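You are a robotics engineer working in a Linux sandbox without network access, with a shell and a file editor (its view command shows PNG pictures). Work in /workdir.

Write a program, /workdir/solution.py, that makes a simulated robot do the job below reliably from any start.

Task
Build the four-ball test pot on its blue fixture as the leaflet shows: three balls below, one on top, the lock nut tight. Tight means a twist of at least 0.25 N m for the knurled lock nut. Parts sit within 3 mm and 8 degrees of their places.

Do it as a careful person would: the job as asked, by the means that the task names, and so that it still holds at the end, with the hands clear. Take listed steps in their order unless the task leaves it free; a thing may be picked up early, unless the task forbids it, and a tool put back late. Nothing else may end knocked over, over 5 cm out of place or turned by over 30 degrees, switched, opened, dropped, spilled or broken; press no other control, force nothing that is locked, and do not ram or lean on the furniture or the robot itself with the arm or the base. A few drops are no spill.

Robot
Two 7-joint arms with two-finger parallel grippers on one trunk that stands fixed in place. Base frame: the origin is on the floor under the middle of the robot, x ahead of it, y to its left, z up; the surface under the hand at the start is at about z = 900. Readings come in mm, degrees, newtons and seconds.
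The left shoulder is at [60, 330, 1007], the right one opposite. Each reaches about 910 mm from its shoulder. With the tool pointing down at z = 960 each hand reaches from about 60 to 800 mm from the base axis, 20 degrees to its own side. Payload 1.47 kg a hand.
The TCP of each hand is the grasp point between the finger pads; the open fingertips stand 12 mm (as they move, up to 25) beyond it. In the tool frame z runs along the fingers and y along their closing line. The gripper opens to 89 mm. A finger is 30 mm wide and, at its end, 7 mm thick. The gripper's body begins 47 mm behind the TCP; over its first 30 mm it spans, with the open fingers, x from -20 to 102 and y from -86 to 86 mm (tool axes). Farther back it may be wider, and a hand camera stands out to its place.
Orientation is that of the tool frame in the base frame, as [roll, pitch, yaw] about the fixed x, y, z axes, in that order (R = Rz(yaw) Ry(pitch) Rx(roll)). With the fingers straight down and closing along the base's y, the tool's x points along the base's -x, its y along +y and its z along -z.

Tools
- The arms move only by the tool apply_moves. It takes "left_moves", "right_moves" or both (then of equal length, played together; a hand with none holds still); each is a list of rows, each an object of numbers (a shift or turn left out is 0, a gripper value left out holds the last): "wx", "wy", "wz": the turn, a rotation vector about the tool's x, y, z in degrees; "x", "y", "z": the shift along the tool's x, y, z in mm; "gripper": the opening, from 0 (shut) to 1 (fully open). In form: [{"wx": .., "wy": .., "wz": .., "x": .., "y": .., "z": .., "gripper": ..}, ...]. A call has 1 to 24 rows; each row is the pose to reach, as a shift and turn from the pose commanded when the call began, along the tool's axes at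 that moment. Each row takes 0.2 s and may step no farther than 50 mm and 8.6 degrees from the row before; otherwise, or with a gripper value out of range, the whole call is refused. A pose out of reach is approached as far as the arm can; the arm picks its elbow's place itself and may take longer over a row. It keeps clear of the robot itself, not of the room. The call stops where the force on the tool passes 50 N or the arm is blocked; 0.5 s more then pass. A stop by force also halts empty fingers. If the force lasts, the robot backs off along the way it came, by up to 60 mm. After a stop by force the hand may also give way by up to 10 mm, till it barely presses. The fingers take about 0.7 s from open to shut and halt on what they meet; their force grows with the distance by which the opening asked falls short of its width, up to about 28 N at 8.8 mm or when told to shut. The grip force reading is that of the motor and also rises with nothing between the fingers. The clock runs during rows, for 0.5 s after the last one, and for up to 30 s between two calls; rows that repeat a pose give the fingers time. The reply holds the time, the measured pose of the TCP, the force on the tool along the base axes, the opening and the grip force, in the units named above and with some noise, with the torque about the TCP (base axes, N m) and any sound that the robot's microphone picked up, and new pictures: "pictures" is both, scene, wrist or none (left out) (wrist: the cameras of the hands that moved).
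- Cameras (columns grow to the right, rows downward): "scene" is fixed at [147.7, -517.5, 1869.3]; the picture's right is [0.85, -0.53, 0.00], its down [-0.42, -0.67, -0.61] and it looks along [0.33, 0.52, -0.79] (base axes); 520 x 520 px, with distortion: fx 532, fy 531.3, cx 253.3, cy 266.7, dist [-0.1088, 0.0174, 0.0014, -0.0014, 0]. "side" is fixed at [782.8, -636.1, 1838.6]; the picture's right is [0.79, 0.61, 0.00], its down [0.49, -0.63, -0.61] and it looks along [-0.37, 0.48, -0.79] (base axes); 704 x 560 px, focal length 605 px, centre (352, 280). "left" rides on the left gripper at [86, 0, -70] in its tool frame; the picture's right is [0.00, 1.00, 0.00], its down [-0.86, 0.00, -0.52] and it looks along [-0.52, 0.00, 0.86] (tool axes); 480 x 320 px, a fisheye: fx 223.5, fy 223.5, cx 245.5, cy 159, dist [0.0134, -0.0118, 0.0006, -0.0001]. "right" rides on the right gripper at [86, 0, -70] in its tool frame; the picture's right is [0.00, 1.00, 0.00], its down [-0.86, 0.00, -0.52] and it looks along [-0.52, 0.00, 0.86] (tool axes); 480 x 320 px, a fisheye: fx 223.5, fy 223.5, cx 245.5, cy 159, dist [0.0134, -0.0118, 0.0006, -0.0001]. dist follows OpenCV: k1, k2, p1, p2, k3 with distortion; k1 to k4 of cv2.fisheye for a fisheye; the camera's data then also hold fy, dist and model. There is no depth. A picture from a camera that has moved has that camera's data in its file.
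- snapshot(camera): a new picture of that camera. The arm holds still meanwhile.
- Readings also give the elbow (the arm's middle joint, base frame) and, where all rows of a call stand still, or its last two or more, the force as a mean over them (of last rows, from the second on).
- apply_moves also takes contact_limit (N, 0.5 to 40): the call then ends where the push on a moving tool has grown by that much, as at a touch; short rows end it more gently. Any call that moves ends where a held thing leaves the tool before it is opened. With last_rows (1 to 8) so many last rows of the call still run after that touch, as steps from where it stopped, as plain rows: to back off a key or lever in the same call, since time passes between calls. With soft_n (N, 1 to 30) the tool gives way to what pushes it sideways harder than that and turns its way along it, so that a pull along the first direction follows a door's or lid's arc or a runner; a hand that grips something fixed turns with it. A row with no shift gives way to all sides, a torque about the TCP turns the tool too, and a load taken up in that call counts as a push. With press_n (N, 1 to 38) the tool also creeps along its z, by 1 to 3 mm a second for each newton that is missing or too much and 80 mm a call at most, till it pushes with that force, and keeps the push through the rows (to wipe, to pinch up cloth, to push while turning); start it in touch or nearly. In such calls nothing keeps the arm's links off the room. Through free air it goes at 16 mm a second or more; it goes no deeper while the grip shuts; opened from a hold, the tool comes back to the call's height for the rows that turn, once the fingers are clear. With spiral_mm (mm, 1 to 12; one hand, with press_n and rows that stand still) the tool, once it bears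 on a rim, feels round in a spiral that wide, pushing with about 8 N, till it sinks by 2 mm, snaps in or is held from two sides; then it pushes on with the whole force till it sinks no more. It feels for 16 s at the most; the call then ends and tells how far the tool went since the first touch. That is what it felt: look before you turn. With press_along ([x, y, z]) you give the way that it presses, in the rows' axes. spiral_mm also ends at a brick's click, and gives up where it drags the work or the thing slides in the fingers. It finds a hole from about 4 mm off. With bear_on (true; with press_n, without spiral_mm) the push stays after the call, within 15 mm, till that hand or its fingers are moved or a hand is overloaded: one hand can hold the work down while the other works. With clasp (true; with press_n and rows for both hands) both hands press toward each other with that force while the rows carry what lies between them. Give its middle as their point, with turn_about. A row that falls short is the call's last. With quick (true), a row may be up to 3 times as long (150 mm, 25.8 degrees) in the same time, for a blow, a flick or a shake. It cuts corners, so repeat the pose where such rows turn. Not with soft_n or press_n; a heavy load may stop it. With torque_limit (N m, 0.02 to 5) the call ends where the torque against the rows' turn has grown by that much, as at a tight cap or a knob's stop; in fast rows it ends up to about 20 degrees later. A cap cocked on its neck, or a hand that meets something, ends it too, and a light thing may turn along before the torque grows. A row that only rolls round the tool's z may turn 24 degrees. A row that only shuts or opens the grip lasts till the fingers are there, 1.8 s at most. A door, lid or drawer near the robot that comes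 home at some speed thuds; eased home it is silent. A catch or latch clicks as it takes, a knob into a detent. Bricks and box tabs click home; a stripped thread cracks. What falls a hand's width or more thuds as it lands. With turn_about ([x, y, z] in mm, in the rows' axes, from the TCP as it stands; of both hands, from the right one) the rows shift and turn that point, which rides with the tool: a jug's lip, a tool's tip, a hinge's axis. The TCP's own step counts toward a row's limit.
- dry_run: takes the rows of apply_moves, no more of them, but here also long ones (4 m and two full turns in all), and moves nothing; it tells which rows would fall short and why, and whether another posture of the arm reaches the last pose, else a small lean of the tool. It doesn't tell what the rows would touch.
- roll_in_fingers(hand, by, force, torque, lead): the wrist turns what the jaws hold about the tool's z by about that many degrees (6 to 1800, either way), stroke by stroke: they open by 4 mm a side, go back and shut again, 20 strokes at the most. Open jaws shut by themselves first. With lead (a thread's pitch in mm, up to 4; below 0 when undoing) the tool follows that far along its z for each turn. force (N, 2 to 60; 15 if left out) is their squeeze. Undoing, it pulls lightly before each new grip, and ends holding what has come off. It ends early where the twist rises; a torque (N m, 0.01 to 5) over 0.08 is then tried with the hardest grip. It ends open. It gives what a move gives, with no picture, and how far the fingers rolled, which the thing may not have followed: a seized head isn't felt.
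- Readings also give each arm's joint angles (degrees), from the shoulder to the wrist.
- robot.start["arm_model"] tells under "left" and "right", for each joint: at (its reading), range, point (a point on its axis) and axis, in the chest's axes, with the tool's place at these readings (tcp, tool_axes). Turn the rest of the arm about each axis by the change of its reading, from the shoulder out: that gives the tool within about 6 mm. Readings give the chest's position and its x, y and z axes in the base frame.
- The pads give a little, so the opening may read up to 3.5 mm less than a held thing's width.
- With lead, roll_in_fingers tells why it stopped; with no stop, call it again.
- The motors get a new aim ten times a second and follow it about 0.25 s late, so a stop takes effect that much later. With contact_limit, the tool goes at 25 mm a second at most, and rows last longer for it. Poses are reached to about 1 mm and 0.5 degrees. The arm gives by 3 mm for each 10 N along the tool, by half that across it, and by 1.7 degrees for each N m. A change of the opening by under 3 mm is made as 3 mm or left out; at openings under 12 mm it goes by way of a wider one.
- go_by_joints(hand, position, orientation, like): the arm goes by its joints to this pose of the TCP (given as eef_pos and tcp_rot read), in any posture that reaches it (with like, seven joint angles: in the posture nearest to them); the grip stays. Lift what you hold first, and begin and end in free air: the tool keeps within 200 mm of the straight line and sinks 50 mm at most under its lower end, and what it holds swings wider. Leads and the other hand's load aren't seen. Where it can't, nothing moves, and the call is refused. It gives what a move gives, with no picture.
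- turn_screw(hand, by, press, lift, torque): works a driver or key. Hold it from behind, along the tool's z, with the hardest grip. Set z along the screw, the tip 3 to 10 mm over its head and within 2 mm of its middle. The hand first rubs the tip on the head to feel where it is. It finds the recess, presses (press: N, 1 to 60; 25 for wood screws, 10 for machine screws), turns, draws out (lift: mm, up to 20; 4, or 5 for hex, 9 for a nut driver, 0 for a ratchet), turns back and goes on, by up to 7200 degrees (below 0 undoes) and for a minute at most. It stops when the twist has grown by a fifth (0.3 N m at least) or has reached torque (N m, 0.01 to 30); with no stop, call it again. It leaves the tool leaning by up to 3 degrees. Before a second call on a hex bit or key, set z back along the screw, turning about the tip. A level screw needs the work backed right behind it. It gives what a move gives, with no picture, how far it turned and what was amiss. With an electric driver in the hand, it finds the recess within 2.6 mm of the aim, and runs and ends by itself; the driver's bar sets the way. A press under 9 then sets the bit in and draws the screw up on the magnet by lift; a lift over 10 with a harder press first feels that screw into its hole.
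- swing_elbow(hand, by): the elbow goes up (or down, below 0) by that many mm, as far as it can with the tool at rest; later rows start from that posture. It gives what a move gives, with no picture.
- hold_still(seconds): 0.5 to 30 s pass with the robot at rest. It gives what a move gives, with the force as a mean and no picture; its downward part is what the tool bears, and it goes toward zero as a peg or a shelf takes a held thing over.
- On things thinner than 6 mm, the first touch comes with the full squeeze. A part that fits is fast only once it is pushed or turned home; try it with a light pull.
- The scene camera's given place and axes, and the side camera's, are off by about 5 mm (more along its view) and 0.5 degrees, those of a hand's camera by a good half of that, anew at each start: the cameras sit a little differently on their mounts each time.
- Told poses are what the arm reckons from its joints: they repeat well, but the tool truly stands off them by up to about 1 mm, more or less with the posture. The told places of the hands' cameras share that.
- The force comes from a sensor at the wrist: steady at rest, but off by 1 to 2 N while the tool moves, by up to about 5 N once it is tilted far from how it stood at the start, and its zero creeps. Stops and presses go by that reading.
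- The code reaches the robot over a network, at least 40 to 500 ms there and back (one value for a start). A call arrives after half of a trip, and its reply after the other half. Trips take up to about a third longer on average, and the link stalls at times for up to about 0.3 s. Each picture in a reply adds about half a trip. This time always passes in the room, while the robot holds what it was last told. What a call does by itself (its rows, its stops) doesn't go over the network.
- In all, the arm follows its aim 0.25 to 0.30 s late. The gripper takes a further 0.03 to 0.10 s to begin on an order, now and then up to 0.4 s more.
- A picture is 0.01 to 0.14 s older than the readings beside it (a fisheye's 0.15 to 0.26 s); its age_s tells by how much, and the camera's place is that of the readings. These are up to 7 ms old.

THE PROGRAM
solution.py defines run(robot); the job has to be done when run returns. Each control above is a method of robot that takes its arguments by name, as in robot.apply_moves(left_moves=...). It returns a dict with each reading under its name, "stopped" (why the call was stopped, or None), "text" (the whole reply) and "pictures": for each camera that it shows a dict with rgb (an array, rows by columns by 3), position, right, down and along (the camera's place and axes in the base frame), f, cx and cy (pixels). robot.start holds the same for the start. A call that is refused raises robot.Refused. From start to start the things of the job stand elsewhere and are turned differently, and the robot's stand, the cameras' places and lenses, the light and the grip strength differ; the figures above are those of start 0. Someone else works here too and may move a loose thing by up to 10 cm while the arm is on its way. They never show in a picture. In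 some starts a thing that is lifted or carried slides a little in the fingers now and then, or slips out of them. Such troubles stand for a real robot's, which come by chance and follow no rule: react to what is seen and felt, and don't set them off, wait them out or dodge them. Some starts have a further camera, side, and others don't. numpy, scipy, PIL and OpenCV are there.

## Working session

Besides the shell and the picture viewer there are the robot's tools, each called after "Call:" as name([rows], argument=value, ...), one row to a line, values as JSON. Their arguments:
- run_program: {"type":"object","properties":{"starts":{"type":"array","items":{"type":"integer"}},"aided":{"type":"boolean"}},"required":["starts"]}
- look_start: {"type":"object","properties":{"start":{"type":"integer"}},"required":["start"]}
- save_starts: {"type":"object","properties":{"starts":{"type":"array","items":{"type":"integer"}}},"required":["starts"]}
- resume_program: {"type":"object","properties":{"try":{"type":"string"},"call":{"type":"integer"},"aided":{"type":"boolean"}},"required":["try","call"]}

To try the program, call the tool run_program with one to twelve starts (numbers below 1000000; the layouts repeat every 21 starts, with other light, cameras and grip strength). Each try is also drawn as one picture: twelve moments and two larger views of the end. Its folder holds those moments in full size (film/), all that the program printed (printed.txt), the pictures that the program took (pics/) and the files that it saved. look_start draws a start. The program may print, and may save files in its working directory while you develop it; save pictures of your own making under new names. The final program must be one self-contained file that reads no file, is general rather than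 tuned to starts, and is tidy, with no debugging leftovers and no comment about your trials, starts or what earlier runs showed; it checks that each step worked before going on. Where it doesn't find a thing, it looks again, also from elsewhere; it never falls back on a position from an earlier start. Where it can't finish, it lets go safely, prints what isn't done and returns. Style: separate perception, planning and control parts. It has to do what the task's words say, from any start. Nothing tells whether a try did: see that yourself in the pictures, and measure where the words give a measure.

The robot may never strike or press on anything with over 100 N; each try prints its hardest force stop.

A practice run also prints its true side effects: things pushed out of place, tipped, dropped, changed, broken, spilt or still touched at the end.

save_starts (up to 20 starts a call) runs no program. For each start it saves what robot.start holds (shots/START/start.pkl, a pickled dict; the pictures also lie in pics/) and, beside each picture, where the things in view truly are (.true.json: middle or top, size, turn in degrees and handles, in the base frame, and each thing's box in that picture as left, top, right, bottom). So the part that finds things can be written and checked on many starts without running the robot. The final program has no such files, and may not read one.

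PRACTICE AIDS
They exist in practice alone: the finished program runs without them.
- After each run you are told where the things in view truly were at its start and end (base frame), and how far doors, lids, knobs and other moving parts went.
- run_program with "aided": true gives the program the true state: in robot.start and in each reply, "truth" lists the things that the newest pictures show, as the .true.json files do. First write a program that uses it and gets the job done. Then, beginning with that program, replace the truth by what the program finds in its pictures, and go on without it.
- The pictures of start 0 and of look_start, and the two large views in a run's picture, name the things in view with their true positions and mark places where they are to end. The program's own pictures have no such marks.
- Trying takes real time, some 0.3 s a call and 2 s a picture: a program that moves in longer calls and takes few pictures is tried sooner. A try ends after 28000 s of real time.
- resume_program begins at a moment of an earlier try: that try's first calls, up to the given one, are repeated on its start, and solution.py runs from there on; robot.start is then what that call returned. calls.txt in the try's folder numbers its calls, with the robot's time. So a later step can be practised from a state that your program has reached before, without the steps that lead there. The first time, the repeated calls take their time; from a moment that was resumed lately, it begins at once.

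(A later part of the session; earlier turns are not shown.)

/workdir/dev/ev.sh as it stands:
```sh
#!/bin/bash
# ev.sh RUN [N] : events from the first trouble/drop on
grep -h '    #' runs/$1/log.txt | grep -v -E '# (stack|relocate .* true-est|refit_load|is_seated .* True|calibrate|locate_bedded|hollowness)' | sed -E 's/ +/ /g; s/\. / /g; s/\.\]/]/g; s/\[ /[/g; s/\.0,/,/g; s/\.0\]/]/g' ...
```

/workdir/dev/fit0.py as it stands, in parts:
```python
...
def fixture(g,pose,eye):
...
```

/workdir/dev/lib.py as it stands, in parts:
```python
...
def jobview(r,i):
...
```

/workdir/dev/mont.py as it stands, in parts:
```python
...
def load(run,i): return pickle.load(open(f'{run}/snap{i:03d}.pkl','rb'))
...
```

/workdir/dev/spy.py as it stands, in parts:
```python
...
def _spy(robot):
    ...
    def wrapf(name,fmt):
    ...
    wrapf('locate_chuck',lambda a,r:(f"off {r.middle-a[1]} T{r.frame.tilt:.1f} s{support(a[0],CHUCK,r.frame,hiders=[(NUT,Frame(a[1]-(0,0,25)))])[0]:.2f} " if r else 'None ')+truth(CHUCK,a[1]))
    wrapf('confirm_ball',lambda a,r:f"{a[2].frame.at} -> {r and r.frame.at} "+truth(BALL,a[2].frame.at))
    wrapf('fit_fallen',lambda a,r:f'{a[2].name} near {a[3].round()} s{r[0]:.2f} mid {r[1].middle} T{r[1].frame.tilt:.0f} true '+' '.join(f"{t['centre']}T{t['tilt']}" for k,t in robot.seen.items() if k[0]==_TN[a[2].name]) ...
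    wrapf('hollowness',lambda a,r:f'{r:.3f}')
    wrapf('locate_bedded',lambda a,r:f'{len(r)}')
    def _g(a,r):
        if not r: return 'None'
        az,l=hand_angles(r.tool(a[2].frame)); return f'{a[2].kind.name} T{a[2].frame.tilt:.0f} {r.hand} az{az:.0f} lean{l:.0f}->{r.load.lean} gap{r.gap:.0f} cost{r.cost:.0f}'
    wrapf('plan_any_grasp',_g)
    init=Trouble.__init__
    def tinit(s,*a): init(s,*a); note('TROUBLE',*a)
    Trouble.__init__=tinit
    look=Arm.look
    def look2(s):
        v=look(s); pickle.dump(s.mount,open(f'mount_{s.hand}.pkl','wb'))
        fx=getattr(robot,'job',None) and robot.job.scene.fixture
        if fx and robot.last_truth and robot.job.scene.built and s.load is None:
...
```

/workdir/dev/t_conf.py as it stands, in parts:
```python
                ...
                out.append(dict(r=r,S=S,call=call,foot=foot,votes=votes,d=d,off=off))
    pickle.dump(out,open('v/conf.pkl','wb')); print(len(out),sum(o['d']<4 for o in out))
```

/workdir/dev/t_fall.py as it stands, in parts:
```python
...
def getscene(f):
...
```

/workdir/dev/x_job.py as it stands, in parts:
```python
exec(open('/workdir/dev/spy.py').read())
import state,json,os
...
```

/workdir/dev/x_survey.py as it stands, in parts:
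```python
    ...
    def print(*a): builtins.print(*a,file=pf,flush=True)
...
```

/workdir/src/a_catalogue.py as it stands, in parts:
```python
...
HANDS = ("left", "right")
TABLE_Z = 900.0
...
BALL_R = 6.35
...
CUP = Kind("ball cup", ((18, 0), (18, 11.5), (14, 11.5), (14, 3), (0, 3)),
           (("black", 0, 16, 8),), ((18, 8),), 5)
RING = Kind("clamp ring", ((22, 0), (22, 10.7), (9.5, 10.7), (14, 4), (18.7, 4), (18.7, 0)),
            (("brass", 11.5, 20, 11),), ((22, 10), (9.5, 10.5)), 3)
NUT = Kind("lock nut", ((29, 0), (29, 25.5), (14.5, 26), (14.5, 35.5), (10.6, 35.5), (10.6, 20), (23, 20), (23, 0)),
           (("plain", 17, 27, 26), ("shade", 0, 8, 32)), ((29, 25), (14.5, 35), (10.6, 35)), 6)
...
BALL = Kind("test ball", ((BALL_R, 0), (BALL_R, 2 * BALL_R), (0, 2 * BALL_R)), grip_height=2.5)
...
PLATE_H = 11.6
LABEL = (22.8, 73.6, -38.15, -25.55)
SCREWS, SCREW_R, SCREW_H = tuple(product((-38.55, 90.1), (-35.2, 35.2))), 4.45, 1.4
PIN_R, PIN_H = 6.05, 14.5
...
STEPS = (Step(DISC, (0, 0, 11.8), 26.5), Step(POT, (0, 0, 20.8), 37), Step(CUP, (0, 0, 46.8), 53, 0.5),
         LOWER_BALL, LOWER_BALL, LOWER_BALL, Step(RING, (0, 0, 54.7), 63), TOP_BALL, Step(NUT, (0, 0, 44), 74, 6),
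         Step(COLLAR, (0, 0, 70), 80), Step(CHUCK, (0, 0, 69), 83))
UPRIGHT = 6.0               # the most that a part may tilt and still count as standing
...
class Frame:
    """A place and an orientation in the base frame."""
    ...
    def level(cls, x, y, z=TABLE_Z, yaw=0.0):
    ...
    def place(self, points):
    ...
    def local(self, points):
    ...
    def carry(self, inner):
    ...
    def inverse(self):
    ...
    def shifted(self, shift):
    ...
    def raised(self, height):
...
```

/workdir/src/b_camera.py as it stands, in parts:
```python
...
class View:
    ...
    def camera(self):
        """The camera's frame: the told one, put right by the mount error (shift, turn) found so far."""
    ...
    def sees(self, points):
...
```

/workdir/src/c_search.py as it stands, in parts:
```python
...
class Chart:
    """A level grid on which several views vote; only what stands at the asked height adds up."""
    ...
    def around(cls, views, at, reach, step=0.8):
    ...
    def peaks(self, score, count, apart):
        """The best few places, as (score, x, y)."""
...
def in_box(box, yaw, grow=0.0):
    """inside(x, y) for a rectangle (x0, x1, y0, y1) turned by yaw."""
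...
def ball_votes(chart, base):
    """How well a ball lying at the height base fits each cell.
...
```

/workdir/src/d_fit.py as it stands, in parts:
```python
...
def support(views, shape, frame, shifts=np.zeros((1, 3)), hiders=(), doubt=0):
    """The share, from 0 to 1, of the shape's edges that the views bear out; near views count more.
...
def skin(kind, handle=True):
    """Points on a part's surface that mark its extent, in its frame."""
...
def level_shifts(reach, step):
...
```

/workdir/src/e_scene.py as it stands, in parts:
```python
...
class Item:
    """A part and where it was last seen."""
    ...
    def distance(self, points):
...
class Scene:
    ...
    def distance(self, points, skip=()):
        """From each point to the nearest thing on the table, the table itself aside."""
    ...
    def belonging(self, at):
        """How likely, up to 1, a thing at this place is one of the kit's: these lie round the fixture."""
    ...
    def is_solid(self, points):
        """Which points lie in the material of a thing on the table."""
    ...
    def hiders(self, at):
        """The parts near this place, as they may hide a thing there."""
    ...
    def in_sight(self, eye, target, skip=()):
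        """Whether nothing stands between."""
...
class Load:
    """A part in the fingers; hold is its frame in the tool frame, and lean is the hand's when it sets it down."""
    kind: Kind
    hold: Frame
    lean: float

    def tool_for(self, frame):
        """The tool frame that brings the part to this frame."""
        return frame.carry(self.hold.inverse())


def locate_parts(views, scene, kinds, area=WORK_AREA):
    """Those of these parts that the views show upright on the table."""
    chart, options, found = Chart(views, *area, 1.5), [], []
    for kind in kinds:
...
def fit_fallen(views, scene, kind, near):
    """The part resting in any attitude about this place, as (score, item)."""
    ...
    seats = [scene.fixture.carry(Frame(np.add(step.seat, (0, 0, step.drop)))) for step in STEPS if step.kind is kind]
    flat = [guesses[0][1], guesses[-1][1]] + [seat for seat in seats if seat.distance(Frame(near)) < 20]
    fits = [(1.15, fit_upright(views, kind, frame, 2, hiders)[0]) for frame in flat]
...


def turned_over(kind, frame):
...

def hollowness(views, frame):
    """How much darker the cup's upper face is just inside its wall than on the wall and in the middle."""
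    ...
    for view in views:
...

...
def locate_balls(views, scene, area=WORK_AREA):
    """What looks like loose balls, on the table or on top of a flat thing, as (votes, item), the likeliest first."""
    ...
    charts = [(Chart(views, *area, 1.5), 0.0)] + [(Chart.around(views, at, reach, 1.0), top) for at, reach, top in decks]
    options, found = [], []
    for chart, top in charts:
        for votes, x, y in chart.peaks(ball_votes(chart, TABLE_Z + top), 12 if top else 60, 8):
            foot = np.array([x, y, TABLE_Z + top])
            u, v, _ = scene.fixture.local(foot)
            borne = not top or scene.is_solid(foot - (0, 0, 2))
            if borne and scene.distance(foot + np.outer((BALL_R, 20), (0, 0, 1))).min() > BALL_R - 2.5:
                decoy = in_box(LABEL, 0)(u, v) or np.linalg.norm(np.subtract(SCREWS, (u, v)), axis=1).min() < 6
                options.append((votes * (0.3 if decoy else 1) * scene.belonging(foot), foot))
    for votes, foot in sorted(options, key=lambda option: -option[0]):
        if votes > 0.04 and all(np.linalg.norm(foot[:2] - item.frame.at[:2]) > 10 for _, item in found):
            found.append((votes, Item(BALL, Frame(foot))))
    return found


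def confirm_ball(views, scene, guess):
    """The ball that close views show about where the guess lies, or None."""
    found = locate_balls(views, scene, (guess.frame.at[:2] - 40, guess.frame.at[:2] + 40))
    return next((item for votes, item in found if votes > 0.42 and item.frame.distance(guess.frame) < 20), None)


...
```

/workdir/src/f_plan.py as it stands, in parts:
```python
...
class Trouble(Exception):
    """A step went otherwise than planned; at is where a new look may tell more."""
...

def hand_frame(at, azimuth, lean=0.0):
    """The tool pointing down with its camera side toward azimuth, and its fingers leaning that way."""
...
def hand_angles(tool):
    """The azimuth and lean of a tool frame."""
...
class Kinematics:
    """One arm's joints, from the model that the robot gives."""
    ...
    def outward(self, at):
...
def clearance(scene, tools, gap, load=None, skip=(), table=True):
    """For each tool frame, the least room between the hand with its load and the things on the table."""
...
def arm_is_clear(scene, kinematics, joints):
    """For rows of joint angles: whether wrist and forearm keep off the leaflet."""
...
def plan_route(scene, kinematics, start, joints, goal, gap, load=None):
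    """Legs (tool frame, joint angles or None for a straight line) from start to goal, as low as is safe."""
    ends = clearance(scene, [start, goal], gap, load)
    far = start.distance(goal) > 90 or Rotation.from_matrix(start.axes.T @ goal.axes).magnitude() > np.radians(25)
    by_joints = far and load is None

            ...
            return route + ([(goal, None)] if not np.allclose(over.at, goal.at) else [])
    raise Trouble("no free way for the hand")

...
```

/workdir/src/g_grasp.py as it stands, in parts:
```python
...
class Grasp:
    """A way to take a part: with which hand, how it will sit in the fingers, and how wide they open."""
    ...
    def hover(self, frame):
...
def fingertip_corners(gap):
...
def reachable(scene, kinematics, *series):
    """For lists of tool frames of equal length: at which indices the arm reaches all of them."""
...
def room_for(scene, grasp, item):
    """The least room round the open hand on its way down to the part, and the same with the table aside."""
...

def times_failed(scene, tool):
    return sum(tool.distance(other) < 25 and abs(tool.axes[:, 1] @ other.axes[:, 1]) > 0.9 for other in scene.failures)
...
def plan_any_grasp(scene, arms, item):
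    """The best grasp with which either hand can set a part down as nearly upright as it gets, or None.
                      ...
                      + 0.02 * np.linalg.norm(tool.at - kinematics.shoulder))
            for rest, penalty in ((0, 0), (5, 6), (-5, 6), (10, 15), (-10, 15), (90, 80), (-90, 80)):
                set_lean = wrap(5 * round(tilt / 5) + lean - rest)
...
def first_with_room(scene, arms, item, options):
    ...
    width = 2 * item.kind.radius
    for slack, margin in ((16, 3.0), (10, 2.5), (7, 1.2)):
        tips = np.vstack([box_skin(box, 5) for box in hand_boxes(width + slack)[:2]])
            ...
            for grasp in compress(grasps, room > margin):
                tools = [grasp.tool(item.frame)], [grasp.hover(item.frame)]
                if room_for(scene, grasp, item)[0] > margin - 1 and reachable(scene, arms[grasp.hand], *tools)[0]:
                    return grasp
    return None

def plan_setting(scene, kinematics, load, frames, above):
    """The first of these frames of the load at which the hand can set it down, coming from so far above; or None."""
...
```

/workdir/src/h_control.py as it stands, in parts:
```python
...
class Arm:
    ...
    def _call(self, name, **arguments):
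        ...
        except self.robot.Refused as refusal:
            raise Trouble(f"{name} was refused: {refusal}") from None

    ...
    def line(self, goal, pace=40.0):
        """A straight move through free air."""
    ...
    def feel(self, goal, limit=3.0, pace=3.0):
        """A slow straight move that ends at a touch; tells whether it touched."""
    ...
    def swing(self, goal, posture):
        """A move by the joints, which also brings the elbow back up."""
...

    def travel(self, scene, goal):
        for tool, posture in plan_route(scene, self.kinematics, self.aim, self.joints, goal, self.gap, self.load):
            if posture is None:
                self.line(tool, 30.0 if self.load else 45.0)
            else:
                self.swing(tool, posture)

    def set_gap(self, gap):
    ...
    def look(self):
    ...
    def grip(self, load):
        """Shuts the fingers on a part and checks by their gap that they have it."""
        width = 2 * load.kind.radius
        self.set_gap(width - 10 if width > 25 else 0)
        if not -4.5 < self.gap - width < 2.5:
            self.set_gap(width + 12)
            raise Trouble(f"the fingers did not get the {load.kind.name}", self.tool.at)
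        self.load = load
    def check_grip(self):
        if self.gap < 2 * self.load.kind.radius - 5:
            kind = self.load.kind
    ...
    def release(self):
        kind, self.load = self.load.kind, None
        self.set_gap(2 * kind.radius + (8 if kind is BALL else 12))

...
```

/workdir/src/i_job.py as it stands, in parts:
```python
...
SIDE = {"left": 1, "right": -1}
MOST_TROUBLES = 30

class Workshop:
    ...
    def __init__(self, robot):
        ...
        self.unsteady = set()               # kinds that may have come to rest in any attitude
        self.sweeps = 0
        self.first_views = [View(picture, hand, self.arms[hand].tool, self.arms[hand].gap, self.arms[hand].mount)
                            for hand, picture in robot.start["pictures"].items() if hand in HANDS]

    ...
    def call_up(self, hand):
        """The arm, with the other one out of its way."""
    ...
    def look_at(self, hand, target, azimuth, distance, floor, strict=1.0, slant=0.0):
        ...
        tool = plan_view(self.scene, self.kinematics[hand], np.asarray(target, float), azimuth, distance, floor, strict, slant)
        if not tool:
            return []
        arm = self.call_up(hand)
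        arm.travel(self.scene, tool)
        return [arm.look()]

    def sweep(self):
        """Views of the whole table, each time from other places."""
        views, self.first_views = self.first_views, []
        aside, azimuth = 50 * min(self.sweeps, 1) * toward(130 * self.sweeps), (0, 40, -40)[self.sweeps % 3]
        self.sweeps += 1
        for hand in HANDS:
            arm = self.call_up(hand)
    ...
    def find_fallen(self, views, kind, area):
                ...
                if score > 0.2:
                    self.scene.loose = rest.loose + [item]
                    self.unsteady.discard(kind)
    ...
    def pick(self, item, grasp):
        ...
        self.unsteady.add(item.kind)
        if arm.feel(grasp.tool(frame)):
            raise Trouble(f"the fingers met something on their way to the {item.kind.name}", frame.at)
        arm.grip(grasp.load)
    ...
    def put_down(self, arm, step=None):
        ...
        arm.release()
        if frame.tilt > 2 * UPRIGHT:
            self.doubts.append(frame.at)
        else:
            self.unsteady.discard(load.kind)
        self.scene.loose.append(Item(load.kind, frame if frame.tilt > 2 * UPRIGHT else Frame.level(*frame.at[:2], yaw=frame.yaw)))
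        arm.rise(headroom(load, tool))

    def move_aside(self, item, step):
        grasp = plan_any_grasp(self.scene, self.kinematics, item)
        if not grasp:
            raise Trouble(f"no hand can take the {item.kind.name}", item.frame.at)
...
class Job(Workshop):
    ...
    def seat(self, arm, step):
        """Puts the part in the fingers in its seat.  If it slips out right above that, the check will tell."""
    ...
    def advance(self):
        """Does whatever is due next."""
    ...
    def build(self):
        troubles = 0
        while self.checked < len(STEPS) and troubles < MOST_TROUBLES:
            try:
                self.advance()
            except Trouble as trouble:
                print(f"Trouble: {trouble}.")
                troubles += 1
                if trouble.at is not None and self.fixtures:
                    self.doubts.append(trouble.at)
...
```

```bash
cd /workdir && cat > dev/t_conf2.py <<'EOF'
from t_fall import *
O=pickle.load(open('v/conf.pkl','rb')); rows=[]
for o in O:
    if 4<=o['d']<13: continue
    V=[jobview(o['r'],i)[0] for i in o['S']]; sc=getscene(f"{o['r']}/state{o['call']}.pkl")
    u=sc.fixture.local(o['foot'])
    if np.linalg.norm(np.array(list(SCREWS)+[(28,-32),(68.5,-32)])-u[:2],axis=1).min()<7: continue
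    s=support(V,BALL,Frame(o['foot']),level_shifts(2.5,.5),sc.hiders(o['foot'])).max()
    W=[v for v in V if replace(sc,loose=[i for i in sc.loose if i.kind is not BALL]).in_sight(v.camera.at,o['foot']+(0,0,BALL_R)) and v.sees(o['foot'])]
    v2=ball_votes(Chart.around(W,o['foot'],8,1.),o['foot'][2])[6:11,6:11].max() if W else 0
    rows.append((o['d']<4,o['votes'],s,len(W),o['off'],o['r'][-3:],u.round(),v2))
for t in (True,False):
    print(t)
    for r in sorted([r for r in rows if r[0]==t],key=lambda r:r[1]*(1 if t else -1))[:(5 if t else 30)]: print(f'  v{r[1]:.2f} v2 {r[7]:.2f} s{r[2]:.2f} vis{r[3]} off{r[4]:.0f} {r[5]} {r[6]}')
EOF
python3 dev/t_conf2.py
```

```text
True
  v0.44 v2 0.44 s0.31 vis3 off46 101 [ 51. -37.  12.]
  v0.57 v2 0.57 s0.34 vis3 off4 101 [ 52. -36.  12.]
  v0.58 v2 0.57 s0.30 vis2 off67 101 [123. 118.  -0.]
  v0.85 v2 0.86 s0.29 vis3 off50 101 [ 197. -140.   -0.]
  v0.87 v2 0.87 s0.30 vis3 off2 101 [  21. -152.   -0.]
False
  v0.63 v2 0.63 s0.18 vis2 off60 107 [ 61. -36.  12.]
  v0.56 v2 0.54 s0.11 vis3 off9 101 [-564.    4.   -0.]
  v0.53 v2 0.53 s0.17 vis3 off51 101 [ 160. -446.   -0.]
  v0.50 v2 0.50 s0.11 vis3 off12 101 [-566.    4.   -0.]
  v0.48 v2 0.48 s0.12 vis3 off17 101 [-564.    4.   -0.]
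  v0.47 v2 0.47 s0.15 vis3 off26 102 [ 261. -453.   -0.]
  v0.45 v2 0.44 s0.18 vis3 off55 102 [-242. -460.   -0.]
  v0.44 v2 0.43 s0.15 vis3 off45 101 [-577.  186.   -0.]
  v0.44 v2 0.43 s0.10 vis3 off8 102 [-563.    7.   -0.]
  v0.44 v2 0.43 s0.11 vis3 off16 102 [-564.    7.   -0.]
  v0.43 v2 0.45 s0.12 vis3 off17 101 [-567.    6.   -0.]
  v0.43 v2 0.43 s0.12 vis3 off42 102 [-591.    5.   -0.]
  v0.43 v2 0.43 s0.09 vis3 off33 102 [ 280. -442.   -0.]
  v0.42 v2 0.43 s0.15 vis3 off44 101 [-572.  184.   -0.]
  v0.42 v2 0.41 s0.11 vis3 off44 101 [-593.    3.   -0.]
  v0.41 v2 0.41 s0.08 vis3 off50 102 [-249. -443.   -0.]
  v0.40 v2 0.40 s0.09 vis3 off62 101 [-201. -444.   -0.]
  v0.39 v2 0.39 s0.08 vis3 off44 102 [-261. -442.   -0.]
  v0.39 v2 0.39 s0.19 vis3 off3 101 [-526.  184.   -0.]
  v0.39 v2 0.39 s0.16 vis3 off59 102 [-234. -458.   -0.]
  v0.39 v2 0.37 s0.12 vis3 off56 101 [ -72. -426.   -0.]
  v0.38 v2 0.39 s0.11 vis3 off33 101 [-565.  184.   -0.]
  v0.38 v2 0.38 s0.18 vis2 off63 107 [ 47. -35.  12.]
  v0.38 v2 0.41 s0.11 vis3 off35 101 [-563.  184.   -0.]
  v0.38 v2 0.37 s0.11 vis3 off28 102 [ 237. -453.   -0.]
  v0.37 v2 0.39 s0.07 vis3 off60 101 [-287. -427.   -0.]
  v0.37 v2 0.36 s0.11 vis3 off28 101 [-101. -426.   -0.]
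  v0.37 v2 0.37 s0.11 vis3 off40 101 [-591.    1.   -0.]
  v0.37 v2 0.37 s0.09 vis3 off40 102 [ 288. -444.   -0.]
  v0.37 v2 0.38 s0.11 vis3 off50 101 [-219. -449.   -0.]
```

```bash
cd /workdir && dev/ev.sh 026_start102 900 | grep -v fit_fallen | grep -E 'DROP|confirm.*-> \[|TROUBLE|^@|AROUND|plan_any' | sed -n '14,32p' | cut -c1-200; grep -m3 -A1 -B3 'no hand can take' runs/026_start100/log.txt | cut -c1-200 | head -8;  grep 'fit_fallen lock' runs/026_start100/log.txt | tail -3
```

```text
@4/3 c160
 # AROUND [639.94 -29.55 900.05] snaps 43 60 | disc[641,-30,916]T0 pot[640,-63,937]T0 cup[640,-30,953]T0 ball[652,59,906]T0 ball[643,-37,957]T42 collar[519,-89,906]T0
@5/5 c212
 # plan_any_grasp test ball T0 right az15 lean20->20.0 gap29 cost25
@5/5 c225
 # DROP test ball left 54
 # TROUBLE the test ball was dropped [620.9 -17.5 1019.4]
@5/4 c235
 # confirm_ball [597.96 -8.55 911.6 ] -> [598.96 -9.55 911.6 ] true-est [1.04 -1.45 -0.1 ] tilt 1
 # AROUND [620.9 -17.5 1019.4] snaps 65 85 | disc[641,-30,916]T0 pot[640,-63,937]T0 cup[640,-30,953]T0 ball[638,-23,957]T1 ball[599,-10,918]T1 ball[643,-37,957]T42 collar[519,-89,906]T0
@5/4 c279
 # plan_any_grasp test ball T0 left az-30 lean0->0.0 gap29 cost16
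@6/5 c306
@6/6 c314
 # DROP clamp ring left 65
 # TROUBLE the clamp ring was dropped [613 -55.4 1017.4]
@6/5 c325
 # AROUND [613 -55.4 1017.4] snaps 91 111 | disc[641,-30,916]T0 pot[640,-63,937]T0 cup[640,-30,953]T0 ball[635,-24,957]T23 ball[648,-29,957]T15 ball[637,-37,957]T79 ring[549,-57,905]T180 collar[492,-9
@6/5 c367
    # fit_fallen lock nut near [801. -94. 923.] s0.49 mid [800.77 -93.82 922.57] T146 true [801.0, -93.0, 923.0]T147
    # ADV built 8 checked 8 call 320
    # plan_any_grasp None
    # TROUBLE no hand can take the lock nut [794.77 -85.84 937.24]
    # ADV built 8 checked 8 call 320
--
    # AROUND [794.77 -85.84 937.24] snaps 88 91 | nut[801.0,-93.0,923.0]T147
    # ADV built 8 checked 8 call 328
    # fit_fallen lock nut near [813. -43. 964.] s0.20 mid [807.94 -42.92 965.85] T53 true [801.0, -93.0, 923.0]T147
    # fit_fallen lock nut near [ 817. -103.  944.] s0.32 mid [801.25 -95.05 922.19] T155 true [801.0, -93.0, 923.0]T147
    # fit_fallen lock nut near [801. -94. 923.] s0.49 mid [800.77 -93.82 922.57] T146 true [801.0, -93.0, 923.0]T147
```

```bash
cd /workdir && dev/ev.sh 026_start102 900 | grep -v fit_fallen | grep -E 'DROP|confirm.*-> \[|TROUBLE|^@|AROUND|plan_any' | sed -n '33,52p' | cut -c1-260
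```

```text
 # plan_any_grasp clamp ring T180 right az45 lean50->-40.0 gap60 cost109
@6/5 c379
 # AROUND [499.21 25.29 922 ] snaps 112 132 | disc[641,-30,916]T0 pot[640,-63,937]T0 cup[640,-30,953]T0 ball[635,-24,957]T23 ball[648,-29,957]T15 ball[637,-37,957]T79 ring[496,20,922]T90 collar[492,-9
@6/5 c423
 # plan_any_grasp clamp ring T88 right az99 lean50->-40.0 gap60 cost31
@6/5 c433
@7/7 c457
 # TROUBLE the test ball was not found
@7/7 c517
 # TROUBLE the test ball was not found
@7/7 c573
 # TROUBLE the test ball was not found
@7/7 c629
 # TROUBLE the test ball was not found
@7/7 c689
 # TROUBLE the test ball was not found
@7/7 c746
 # TROUBLE the test ball was not found
@7/7 c807
 # TROUBLE the test ball was not found
```

```bash
cd /workdir && dev/ev.sh 026_start102 2000 | grep -E 'confirm.*-> \[|TROUBLE|plan_any' | tail -n +24 | uniq -c | head -14 | cut -c1-200; grep -E '^[0-9]+ [0-9.]+ ' runs/026_start102/log.txt | tail -1 | cut -c1-40
```

```text
      1  # confirm_ball [843 -97 900] -> [842 -98 900] true-est [-195 68 50.5] tilt 17
      1  # plan_any_grasp None
      1  # TROUBLE no hand can take the test ball [842 -98 900]
      1  # plan_any_grasp None
      1  # TROUBLE no hand can take the test ball [842 -98 900]
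      1  # plan_any_grasp None
      1  # TROUBLE no hand can take the test ball [842 -98 900]
      1  # plan_any_grasp None
      1  # TROUBLE no hand can take the test ball [842 -98 900]
      1  # plan_any_grasp None
      1  # TROUBLE no hand can take the test ball [842 -98 900]
      1  # plan_any_grasp None
      1  # TROUBLE no hand can take the test ball [842 -98 900]
      1  # plan_any_grasp None
1224 2118.8 go_by l   > [299.6, 450.4, 1
```

```bash
cd /workdir && grep -h -E 'REFUSED|no free way|fell short|stopped on its way' runs/02[0-6]_*/log.txt | cut -c1-220 | sed -E 's/[0-9]+/N/g' | sort | uniq -c; grep -l -E 'REFUSED|no free way|fell short|stopped on its way' runs/02[0-6]_*/log.txt; grep -h locate_chuck runs/026*/log.txt | cut -c1-150
```

```text
      2     # TROUBLE the hand fell short
      4 REFUSED go_by_joints it found no way there; nothing moved
runs/021_start52/log.txt
runs/026_start101/log.txt
runs/026_start102/log.txt
    # locate_chuck off [ 1.72 -0.29 23.74] T6.5 s0.44 true-est [ 1.83 -0.66 -0.01] tilt 5
    # locate_chuck off [ 0.55 -1.07 22.45] T7.4 s0.42 true-est [ 0.55 -2.15  0.06] tilt 5
    # locate_chuck off [ 0.27  0.35 22.74] T0.9 s0.42 true-est [ 0.51 -0.02 -0.05] tilt 1
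```

```bash
cd /workdir && grep -h -B3 -A1 -E 'REFUSED|fell short' runs/021_start52/log.txt runs/026_start10[12]/log.txt | sed -E "s/ g[0-9].* q\[/ q[/" | cut -c1-170 | head -40
```

```text
121 230.6 apply r 12x{'x': -132.04, 'y': 97.51, 'z': -115.05, 'wx': 3.81, 'wy': -76.44, 'wz': -43.51}  > [585.9, 62.7, 1012.8] [179.9, 3.6, 48.9] q[36, 57, 6, 22, -6, 105
122 231.7 apply r 5x{'x': -77.0, 'y': 6.61, 'z': 9.2, 'wx': -5.11, 'wy': -31.19, 'wz': -14.89}  > [584.9, 61.5, 1012.6] [179.7, 4.0, 48.8] q[36, 57, 6, 22, -6, 105, -11]
123 232.8 apply r 5x{'x': -75.38, 'y': 6.68, 'z': 9.45, 'wx': -5.0, 'wy': -30.76, 'wz': -15.02}  > [584.0, 59.8, 1012.2] [179.8, 4.4, 48.8] q[36, 57, 6, 22, -6, 106, -11]
    # TROUBLE the hand fell short
124 234.4 apply r 1x{'gripper': 1.0}  > [583.6, 60.5, 1012.0] [179.9, 4.4, 49.3] q[36, 57, 6, 21, -6, 106, -11]
--
156 289.0 apply l 5x{'x': 130.9, 'y': -79.83, 'z': 12.8, 'wx': 3.58, 'wy': -29.86, 'wz': 13.34}  > [534.3, 41.4, 1001.6] [-179.9, 29.0, -52.5] q[37, 57, -5, 24, -7, 126, 
157 290.1 apply l 1x{'x': 3.76, 'y': -3.67, 'z': -2.65, 'wx': 0.13, 'wy': -1.0, 'wz': 0.41}  > [534.2, 41.2, 1002.0] [180.0, 29.0, -52.5] q[37, 57, -4, 24, -7, 126, -22]
158 291.3 apply l 1x{'x': 3.87, 'y': -3.87, 'z': -2.26, 'wx': 0.23, 'wy': -1.0, 'wz': 0.41}  > [534.2, 41.2, 1001.9] [-179.9, 29.0, -52.5] q[37, 57, -5, 24, -7, 126, -22]
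    # TROUBLE the hand fell short
159 292.8 apply l 1x{'gripper': 1.0}  > [534.2, 41.5, 1001.3] [-180.0, 29.1, -52.5] q[37, 58, -4, 23, -7, 127, -22]
--
1186 1844.6 go_by l   > [499.6, 114.6, 1074.9] [-180.0, 0.0, 0.1] q[24, 2, 2, 97, 0, 81, 26]
1187 snap l #490
1188 1846.8 go_by l   > [299.9, 450.0, 1150.2] [-179.9, -0.2, 0.0] q[-25, -38, -1, 119, 0, 98, -26]
REFUSED go_by_joints it found no way there; nothing moved
    # TROUBLE go_by_joints was refused: it found no way there; nothing moved
--
    # TROUBLE the test ball was not found
    # ADV built 5 checked 5 call 1319
1320 2051.0 go_by r   > [300.1, -450.1, 1150.6] [179.9, -0.2, 0.0] q[-25, -37, -1, 119, 0, 98, -26]
REFUSED go_by_joints it found no way there; nothing moved
    # TROUBLE go_by_joints was refused: it found no way there; nothing moved
--
    # TROUBLE the test ball was not found
    # ADV built 5 checked 5 call 1585
1586 2457.0 go_by r   > [299.3, -450.7, 1150.2] [-179.8, -0.1, 0.2] q[-26, -37, -1, 119, 0, 98, -27]
REFUSED go_by_joints it found no way there; nothing moved
    # TROUBLE go_by_joints was refused: it found no way there; nothing moved
--
    # TROUBLE the test ball was not found
    # ADV built 7 checked 7 call 984
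985 1764.6 go_by r   > [299.4, -450.1, 1150.3] [-179.9, -0.2, 0.0] q[-26, -38, -1, 119, 0, 98, -26]
REFUSED go_by_joints it found no way there; nothing moved
    # TROUBLE go_by_joints was refused: it found no way there; nothing moved
```

```bash
cd /workdir && python3 - <<'EOF'
import re
def sub(f,a,b):
    s=open(f).read(); assert s.count(a)==1,(f,a,s.count(a)); open(f,'w').write(s.replace(a,b))
E='src/e_scene.py'
sub(E,'''    options, found = [], []
    for chart, top in charts:
        for votes, x, y in chart.peaks(ball_votes(chart, TABLE_Z + top), 12 if top else 60, 8):
            foot = np.array([x, y, TABLE_Z + top])
            u, v, _ = scene.fixture.local(foot)
            borne = not top or scene.is_solid(foot - (0, 0, 2))
            if borne and scene.distance(foot + np.outer((BALL_R, 20), (0, 0, 1))).min() > BALL_R - 2.5:
                decoy = in_box(LABEL, 0)(u, v) or np.linalg.norm(np.subtract(SCREWS, (u, v)), axis=1).min() < 6
                options.append((votes * (0.3 if decoy else 1) * scene.belonging(foot), foot))
    for votes, foot in sorted(options, key=lambda option: -option[0]):
        if votes > 0.04 and all(np.linalg.norm(foot[:2] - item.frame.at[:2]) > 10 for _, item in found):
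            found.append((votes, Item(BALL, Frame(foot))))
    return found


def confirm_ball(views, scene, guess):
    """The ball that close views show about where the guess lies, or None."""
    found = locate_balls(views, scene, (guess.frame.at[:2] - 40, guess.frame.at[:2] + 40))
    return next((item for votes, item in found if votes > 0.42 and item.frame.distance(guess.frame) < 20), None)
''','''    known, options, found = [item for item in scene.loose if item.kind is BALL], [], []
    for chart, top in charts:
        for votes, x, y in chart.peaks(ball_votes(chart, TABLE_Z + top), 12 if top else 60, 8):
            foot = np.array([x, y, TABLE_Z + top])
            borne = not top or scene.is_solid(foot - (0, 0, 2))
            if borne and scene.distance(foot + np.outer((BALL_R, 20), (0, 0, 1))).min() > BALL_R - 2.5:
                options.append((votes * credit(scene, foot), Item(BALL, Frame(foot))))
    for votes, item in sorted(options, key=lambda option: -option[0]):
        if votes > 0.04 and all(item.frame.distance(other.frame) > 10 for other in known + [ball for _, ball in found]):
            found.append((votes, item))
    return found


def credit(scene, foot):
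    """How far, up to 1, the look of a ball at this place can be trusted: the fixture's screws and label look alike."""
    u, v, _ = scene.fixture.local(foot)
    on_decoy = np.linalg.norm(np.subtract(SCREWS + LABEL_ENDS, (u, v)), axis=1).min() < 7
    misses = sum(tool.distance(Frame(foot)) < 15 for tool in scene.failures)
    return (0.3 if on_decoy else 0.75 if in_box(LABEL, 0)(u, v) else 1.0) * 0.75 ** misses * scene.belonging(foot)


def confirm_ball(views, scene, guess):
    """The ball that close views show, with its round outline, about where the guess lies; or None."""
    for votes, item in locate_balls(views, scene, (guess.frame.at[:2] - 40, guess.frame.at[:2] + 40)):
        if votes > 0.3 and item.frame.distance(guess.frame) < 20:
            if support(views, BALL, item.frame, level_shifts(2.5, 0.5), scene.hiders(item.middle)).max() > 0.21:
                return item
    return None
''')
sub('src/a_catalogue.py','LABEL = (22.8, 73.6, -38.15, -25.55)\n','LABEL, LABEL_ENDS = (22.8, 73.6, -38.15, -25.55), ((28.0, -32.0), (68.5, -32.0))\n')
sub(E,'''def hollowness(views, frame):''','''def facing_as_before(item, known):
    """A flat part that was stood on its edge looks much the same from either side, but still faces as it was set."""
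    for other in known:
        if other.kind is item.kind and item.kind in (CUP, RING) and abs(other.frame.tilt - 90) < 20:
            if item.frame.axes[:, 2] @ other.frame.axes[:, 2] < -0.7:
                return Item(item.kind, turned_over(item.kind, item.frame))
    return item


def hollowness(views, frame):''')
J='src/i_job.py'
sub(J,'''self.scene.loose = rest.loose + [item]''','''self.scene.loose = rest.loose + [facing_as_before(item, self.scene.loose)]''')
sub(J,'''MOST_TROUBLES = 30''','''MOST_TROUBLES = 12      # without getting a step further''')
sub(J,'''        troubles = 0
        while self.checked < len(STEPS) and troubles < MOST_TROUBLES:
            try:
                self.advance()
''','''        troubles, furthest = 0, 0
        while self.checked < len(STEPS) and troubles < MOST_TROUBLES:
            try:
                self.advance()
                if self.checked > furthest:
                    troubles, furthest = 0, self.checked
''')
sub(J,'''        if not tool:
            return []
        arm = self.call_up(hand)
        arm.travel(self.scene, tool)
        return [arm.look()]
''','''        if not tool:
            return []
        arm = self.call_up(hand)
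        try:
            arm.travel(self.scene, tool)
        except NoWay:
            return []
        return [arm.look()]
''')
sub(J,'''        if arm.feel(grasp.tool(frame)):
''','''        if arm.feel(grasp.tool(frame)) and arm.tool.at[2] > grasp.tool(frame).at[2] + 1.5:
''')
F='src/f_plan.py'
sub(F,'''def hand_frame(at''','''class NoWay(Trouble):
    """The hand can't get there."""


def hand_frame(at''')
sub(F,'raise Trouble("no free way for the hand")','raise NoWay("no free way for the hand")')
sub(F,'''    """Legs (tool frame, joint angles or None for a straight line) from start to goal, as low as is safe."""''','''    """Legs (tool frame, joint angles or None for a straight line) from start to goal, as low as is safe.

    Without the joint angles at the start, all legs are straight.
    """''')
sub(F,'by_joints = far and load is None','by_joints = far and load is None and joints is not None')
H='src/h_control.py'
sub(H,'''            raise Trouble(f"{name} was refused: {refusal}") from None''','''            self.aim = self.tool
            raise NoWay(f"{name} was refused: {refusal}") from None''')
sub(H,'''    def travel(self, scene, goal):
        for tool, posture in plan_route(scene, self.kinematics, self.aim, self.joints, goal, self.gap, self.load):
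            if posture is None:
                self.line(tool, 30.0 if self.load else 45.0)
            else:
                self.swing(tool, posture)
''','''    def _take_route(self, scene, goal, joints):
        for tool, posture in plan_route(scene, self.kinematics, self.aim, joints, goal, self.gap, self.load):
            if posture is None:
                self.line(tool, 30.0 if self.load else 45.0)
            else:
                self.swing(tool, posture)

    def travel(self, scene, goal):
        """Goes to the goal clear of all things: by the joints where that is possible, else in straight lines."""
        try:
            self._take_route(scene, goal, self.joints)
        except NoWay:
            self._take_route(scene, goal, None)
''')
G='src/g_grasp.py'
sub(G,'''(10, 15), (-10, 15), (90, 80), (-90, 80)):''','''(10, 15), (-10, 15), (90, 80), (-90, 80), (5 * round(tilt / 5), 160)):''')
sub(G,'((16, 3.0), (10, 2.5), (7, 1.2))','((16, 3.0), (10, 2.5), (7, 1.2), (7, 0.2))')
sub(E,'''    flat = [guesses[0][1], guesses[-1][1]] + [seat for seat in seats if seat.distance(Frame(near)) < 20]''','''    flat = [guesses[0][1], guesses[-1][1]] + [seat for seat in seats if seat.distance(Frame(near)) < 20]''')
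EOF
cat > dev/t_any.py <<'EOF'
from t_fall import *
r,c=sys.argv[1:3]; sc=getscene(f'runs/{r}/state{c}.pkl'); st=pickle.load(open(f'runs/{r}/start.pkl','rb')); A={h:Kinematics(st,h) for h in HANDS}
for it in sc.loose:
    if it.frame.at[2]>903 or it.frame.tilt>6:
        t=time.time(); g=plan_any_grasp(sc,A,it); print(it.kind.name,it.middle,it.frame.tilt,it.frame.axes[:,2],g and (g.hand,hand_angles(g.tool(it.frame)),g.load.lean,g.gap,g.cost),time.time()-t)
        if it.kind is CUP:
            it.frame=turned_over(CUP,sc.fixture.carry(Frame(np.array([0,0,47.3])))); g=plan_any_grasp(sc,A,it); print(it.middle,g and (g.hand,hand_angles(g.tool(it.frame)),g.load.lean,g.gap,g.cost),time.time()-t)
EOF
python3 dev/t_any.py 026_start100 320; python3 dev/t_any.py 026_start106 221
```

```text
lock nut [800.77 -93.82 922.57] 145.79018592763393 [ 0.34 -0.45 -0.83] None 0.3435077667236328
ball cup [589.19  21.66 953.77] 165.86564530097883 [ 0.21  0.13 -0.97] ('right', (15.962594619433773, 9.354134437117591e-17), 0.0, 52, np.float64(180.53089724630803)) 0.7347536087036133
[590.13  20.16 953.02] ('left', (-45.133100814013176, 50.00000000000001), -40.0, 52, np.float64(108.54585631881861)) 1.455705165863037
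```

```bash
cd /workdir && cat > dev/t_tmp.py <<'EOF'
from t_fall import *
r,c=sys.argv[1:3]; sc=getscene(f'runs/{r}/state{c}.pkl'); st=pickle.load(open(f'runs/{r}/start.pkl','rb')); A={h:Kinematics(st,h) for h in HANDS}
it=[i for i in sc.loose if i.kind is NUT][0]
print(sc.leaflet.at,sc.leaflet.yaw,sc.distance(it.middle,[it]))
for h,k in A.items():
  for az in (-53,127,0,18,-20):
    T=[hand_frame(it.middle,az,l) for l in range(-40,51,10)]; T=[t.shifted(-15*t.axes[:,2]) for t in T]
    j,re_=k.inverse(T); j2,re2=k.inverse([t.raised(40) for t in T]); print(h,az,re_*1,re2*1,arm_is_clear(sc,k,j)*1,clearance(sc,T,74,skip=[it]).round())
EOF
python3 dev/t_tmp.py 026_start100 320
```

```text
[799.   2. 900.] -78.0 23.039689141593847
left -53 [0 0 0 0 0 0 0 0 1 1] [0 0 0 0 0 0 0 0 0 1] [1 1 1 1 1 1 0 1 1 1] [-42. -36. -31. -25. -21. -17. -16. -14. -14. -16.]
left 127 [0 0 0 0 0 0 0 0 0 0] [0 0 0 0 0 0 0 0 0 0] [1 0 0 1 0 1 1 1 1 1] [-14. -14. -16. -17. -21. -25. -31. -36. -42. -48.]
left 0 [0 0 0 0 0 0 0 0 0 1] [0 0 0 0 0 0 0 0 0 1] [1 1 1 1 1 1 1 0 1 1] [-95. -87. -73. -57. -38. -18.   3.   6.   8.  10.]
left 18 [0 0 0 0 0 0 0 0 0 0] [0 0 0 0 0 0 0 0 0 0] [1 1 1 1 1 1 1 1 0 1] [-96. -87. -73. -57. -38. -18.   4.  10.  11.  10.]
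left -20 [0 0 0 0 0 0 0 0 1 1] [0 0 0 0 0 0 0 0 1 1] [1 1 1 1 1 1 1 0 1 1] [-74. -74. -64. -49. -32. -13.  -7.  -5.  -3.  -1.]
right -53 [0 0 0 0 0 0 0 0 0 0] [0 0 0 0 0 0 0 0 0 0] [1 1 1 1 1 1 1 0 1 0] [-42. -36. -31. -25. -21. -17. -16. -14. -14. -16.]
right 127 [0 0 0 0 0 0 0 0 0 0] [0 0 0 0 0 0 0 0 0 0] [1 0 1 1 1 1 1 1 1 1] [-14. -14. -16. -17. -21. -25. -31. -36. -42. -48.]
right 0 [0 0 0 0 0 0 1 1 1 0] [0 0 0 0 0 0 0 1 1 1] [1 1 1 1 1 1 1 1 1 1] [-95. -87. -73. -57. -38. -18.   3.   6.   8.  10.]
right 18 [0 0 0 0 0 0 1 1 1 0] [0 0 0 0 0 0 1 1 1 0] [1 1 1 1 1 1 1 1 1 1] [-96. -87. -73. -57. -38. -18.   4.  10.  11.  10.]
right -20 [0 0 0 0 0 0 0 1 1 1] [0 0 0 0 0 0 0 1 1 1] [1 1 1 1 1 1 1 1 1 1] [-74. -74. -64. -49. -32. -13.  -7.  -5.  -3.  -1.]
```

```bash
cd /workdir && python3 - <<'EOF'
def sub(f,a,b):
    s=open(f).read(); assert s.count(a)==1,(f,a,s.count(a)); open(f,'w').write(s.replace(a,b))
E,G,H,J='src/e_scene.py','src/g_grasp.py','src/h_control.py','src/i_job.py'
sub(E,'''    lean: float

    def tool_for''','''    lean: float
    rough: bool = False     # taken anyhow, not across its diameter

    @property
    def gaps(self):
        """The least and the most that the fingers' gap reads while they hold it."""
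        width, height = 2 * self.kind.radius, self.kind.height
        return (min(width, height) - 4.5, np.hypot(width, height)) if self.rough else (width - 4.5, width + 2.5)

    def tool_for''')
sub(H,'''        width = 2 * load.kind.radius
        self.set_gap(width - 10 if width > 25 else 0)
        if not -4.5 < self.gap - width < 2.5:
            self.set_gap(width + 12)
''','''        least, most = load.gaps
        self.set_gap(least - 5.5 if least > 20 else 0)
        if not least < self.gap < most:
            self.set_gap(most + 9.5)
''')
sub(H,'if self.gap < 2 * self.load.kind.radius - 5:','if self.gap < self.load.gaps[0] - 0.5:')
sub(H,'''        kind, self.load = self.load.kind, None
        self.set_gap(2 * kind.radius + (8 if kind is BALL else 12))''','''        load, self.load = self.load, None
        self.set_gap(load.gaps[1] + (5.5 if load.kind is BALL else 9.5))''')
sub(G,'''def plan_setting(scene''','''def plan_rough_grasp(scene, arms, item):
    """A grasp from whichever side there is room, good only for bringing a part out into the open; or None."""
    points, options = item.frame.place(skin(item.kind, False)), []
    for (hand, kinematics), turn, lean in product(arms.items(), range(-90, 91, 15), range(0, 41, 10)):
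        tool = hand_frame(item.middle, kinematics.outward(item.middle) + turn, lean)
        width = 2 * np.abs(tool.local(points)[:, 1]).max()
        tool = tool.raised(max(points[:, 2].min() + 2 - tool.place(fingertip_corners(item.kind.height))[:, 2].min(), 0))
        load = Load(item.kind, tool.inverse().carry(item.frame), lean, rough=True)
        options.append(Grasp(hand, load, item.frame.axes, width + 12, width + 0.3 * lean + 25 * times_failed(scene, tool)))
    return next((grasp for grasp in sorted(options, key=lambda grasp: grasp.cost) if is_possible(scene, arms, grasp, item, 1)), None)


def plan_setting(scene''')
sub(G,'''                tools = [grasp.tool(item.frame)], [grasp.hover(item.frame)]
                if room_for(scene, grasp, item)[0] > margin - 1 and reachable(scene, arms[grasp.hand], *tools)[0]:
''','''                if is_possible(scene, arms, grasp, item, margin - 1):
''')
sub(G,'''def times_failed(scene''','''def is_possible(scene, arms, grasp, item, margin):
    tools = [grasp.tool(item.frame)], [grasp.hover(item.frame)]
    return room_for(scene, grasp, item)[0] > margin and reachable(scene, arms[grasp.hand], *tools)[0]


def times_failed(scene''')
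sub(J,'''        grasp = plan_any_grasp(self.scene, self.kinematics, item)
''','''        grasp = plan_any_grasp(self.scene, self.kinematics, item) or plan_rough_grasp(self.scene, self.kinematics, item)
''')
sub(J,'''        if frame.tilt > 2 * UPRIGHT:
            self.doubts.append(frame.at)
        else:
            self.unsteady.discard(load.kind)
        self.scene.loose.append(Item(load.kind, frame if frame.tilt > 2 * UPRIGHT else Frame.level(*frame.at[:2], yaw=frame.yaw)))
''','''        if load.rough or frame.tilt > 2 * UPRIGHT:
            self.doubts.append(frame.at)
        else:
            frame = Frame.level(*frame.at[:2], yaw=frame.yaw)
            self.unsteady.discard(load.kind)
        self.scene.loose.append(Item(load.kind, frame))
''')
sub(J,'''MOST_TROUBLES = 12      # without getting a step further''','''PATIENCE = 48           # how many things are tried, at the most, to get one step further
SWEEP_EFFORT = 8        # how many of them a search of the whole table counts for''')
sub(J,'''        self.sweeps = 0
''','''        self.sweeps = 0
        self.effort = 0                     # spent since the job last got further
''')
sub(J,'''        self.sweeps += 1
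''','''        self.sweeps, self.effort = self.sweeps + 1, self.effort + SWEEP_EFFORT
''')
sub(J,'''        troubles, furthest = 0, 0
        while self.checked < len(STEPS) and troubles < MOST_TROUBLES:
            try:
                self.advance()
                if self.checked > furthest:
                    troubles, furthest = 0, self.checked
''','''        furthest = 0
        while self.checked < len(STEPS) and self.effort < PATIENCE:
            self.effort += 1
            try:
                self.advance()
                if self.checked > furthest:
                    self.effort, furthest = 0, self.checked
''')
sub(J,'''                troubles += 1
''','')
EOF
sed -i 's/g=plan_any_grasp(sc,A,it); print(it.kind.name/g=plan_any_grasp(sc,A,it) or plan_rough_grasp(sc,A,it); print(it.kind.name/' dev/t_any.py; python3 dev/t_any.py 026_start100 320
python3 - <<'EOF'
s=open('/workdir/dev/spy.py').read()
s=s.replace("wrapf('plan_any_grasp',_g)","wrapf('plan_any_grasp',_g); wrapf('plan_rough_grasp',_g)")
open('/workdir/dev/spy.py','w').write(s)
EOF
dev/use.sh dev/x_job.py; echo 026_start100 320 > dev/resume.txt; ls runs/026_start100/calls.txt && sed -n '319,322p' runs/026_start100/calls.txt | cut -c1-120
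```

```text
lock nut [800.77 -93.82 922.57] 145.79018592763393 [ 0.34 -0.45 -0.83] ('right', (17.681826720381906, 29.999999999999993), 30, np.float64(79.7148523893653), np.float64(76.7148523893653)) 0.7948060035705566
runs/026_start100/calls.txt
319 685.0 s go_by_joints
320 685.4 s snapshot
321 694.4 s apply_moves
322 695.5 s apply_moves
```

Call:
resume_program(try="026_start100", call=320, aided=true)

```text
start 100: the program ran to its end; ended at 1130 s after 150 calls; force stops 0; side effects: none; picture: runs/028_start100/film.png
truly, at the start (base frame, mm): bronze thrust disc middle [681.0, -205.0, 904.0], turned 45.0 degrees; steel ball pot middle [466.0, -26.0, 916.0], turned 52.0 degrees; black ball cup middle [426.0, 219.0, 906.0], turned 131.0 degrees; steel test ball middle [440.0, -156.0, 906.0], turned 127.0 degrees; steel test ball middle [427.0, -397.0, 906.0], turned 84.0 degrees; steel test ball middle [581.0, -191.0, 906.0], turned -84.0 degrees; steel test ball middle [457.0, -408.0, 906.0], turned -164.0 degrees; brass clamp ring middle [561.0, -316.0, 905.0], turned -9.0 degrees; black ball chuck middle [382.0, -261.0, 923.0], turned -148.0 degrees; green splash collar middle [649.0, -372.0, 906.0], turned 13.0 degrees; knurled lock nut middle [754.0, -422.0, 918.0], turned 99.0 degrees; ball board middle [490.0, -300.0, 908.0], turned -90.0 degrees
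truly, at the end (base frame, mm): bronze thrust disc middle [590.0, -80.0, 916.0], turned 59.0 degrees; steel ball pot middle [591.0, -113.0, 937.0], turned -90.0 degrees; black ball cup middle [590.0, -81.0, 953.0], turned 131.0 degrees; steel test ball middle [597.0, -81.0, 957.0], turned 148.0 degrees; steel test ball middle [586.0, -87.0, 957.0], turned 85.0 degrees; steel test ball middle [590.0, -81.0, 967.0], turned 30.0 degrees; steel test ball middle [587.0, -74.0, 957.0], turned -100.0 degrees; brass clamp ring middle [590.0, -81.0, 960.0], turned 10.0 degrees; black ball chuck middle [592.0, -79.0, 992.0], turned -135.0 degrees; green splash collar middle [590.0, -80.0, 976.0], turned 43.0 degrees; knurled lock nut middle [590.0, -80.0, 962.0], turned 91.0 degrees; pressure gauge middle [495.0, 480.0, 930.0], turned -90.0 degrees; peg board middle [495.0, 550.0, 911.0], turned -90.0 degrees; ball board middle [490.0, -300.0, 908.0], turned -90.0 degrees; steel vessel head middle [610.0, 540.0, 925.0], turned -96.0 degrees
The test pot is built and its lock nut is tight.
clock 1129.3
```

```bash
cd /workdir && dev/ev.sh 028_start100 60 | grep -v 'locate_parts' | cut -c1-170
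```

```text
@8/8 c0
 # AROUND [794.77 -85.84 937.24] snaps 0 3 | nut[801,-93,923]T147
@8/8 c8
 # plan_any_grasp None
 # plan_rough_grasp lock nut T146 right az18 lean30->30 gap80 cost77
@8/8 c20
 # fit_fallen lock nut near [591 49 924] s0.46 mid [590.61 51.39 917.75] T180 true [591, 52, 918]T180
 # fit_fallen lock nut near [595 29 910] s0.20 mid [592.92 45.42 917.75] T180 true [591, 52, 918]T180
 # fit_fallen lock nut near [583 -39 964] s0.15 mid [581.45 -47.44 991.64] T103 true [591, 52, 918]T180
 # fit_fallen lock nut near [595 -91 984] s0.10 mid [583.08 -86.22 998.84] T103 true [591, 52, 918]T180
 # fit_fallen lock nut near [591 -71 984] s0.16 mid [582.44 -58.89 996.62] T103 true [591, 52, 918]T180
 # fit_fallen lock nut near [591 51 918] s0.39 mid [590.13 51.33 917.75] T180 true [591, 52, 918]T180
 # AROUND [571.72 65.57 937.51] snaps 4 12 | disc[590,-80,916]T0 pot[590,-113,937]T0 cup[590,-81,953]T0 ball[597,-80,957]T7 ball[586,-87,957]T34 ball[590,-80,968]T5 ball[
@8/8 c38
 # plan_any_grasp lock nut T180 left az-45 lean50->-40.0 gap74 cost104
@8/8 c51
 # fit_fallen lock nut near [583 64 924] s0.25 mid [578.78 62.63 928.97] T91 true [579, 63, 929]T90
 # fit_fallen lock nut near [563 68 924] s0.25 mid [578.76 62.63 928.97] T91 true [579, 63, 929]T90
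 # fit_fallen lock nut near [759 152 944] s0.26 mid [772.3 142.36 958.22] T76 true [579, 63, 929]T90
 # fit_fallen lock nut near [763 172 944] s0.16 mid [767.89 161.56 959.62] T75 true [579, 63, 929]T90
 # fit_fallen lock nut near [767 132 944] s0.28 mid [772.33 141.62 958.73] T76 true [579, 63, 929]T90
 # fit_fallen lock nut near [772 142 959] s0.09 mid [783.48 132.83 969.46] T88 true [579, 63, 929]T90
 # fit_fallen lock nut near [772 142 958] s0.10 mid [783.78 131.41 970.41] T88 true [579, 63, 929]T90
 # AROUND [591.98 73.1 929 ] snaps 13 24 | disc[590,-80,916]T0 pot[590,-113,937]T0 cup[590,-81,953]T0 ball[597,-80,957]T7 ball[586,-87,957]T34 ball[590,-80,968]T5 ball[58
@8/8 c75
 # plan_any_grasp lock nut T90 left az48 lean50->-40.0 gap74 cost27
@11/10 c142
 # locate_chuck off [1.39 0.42 21.87] T9.1 s0.45 true-est [2.17 1.74 -0.05] tilt 7
```

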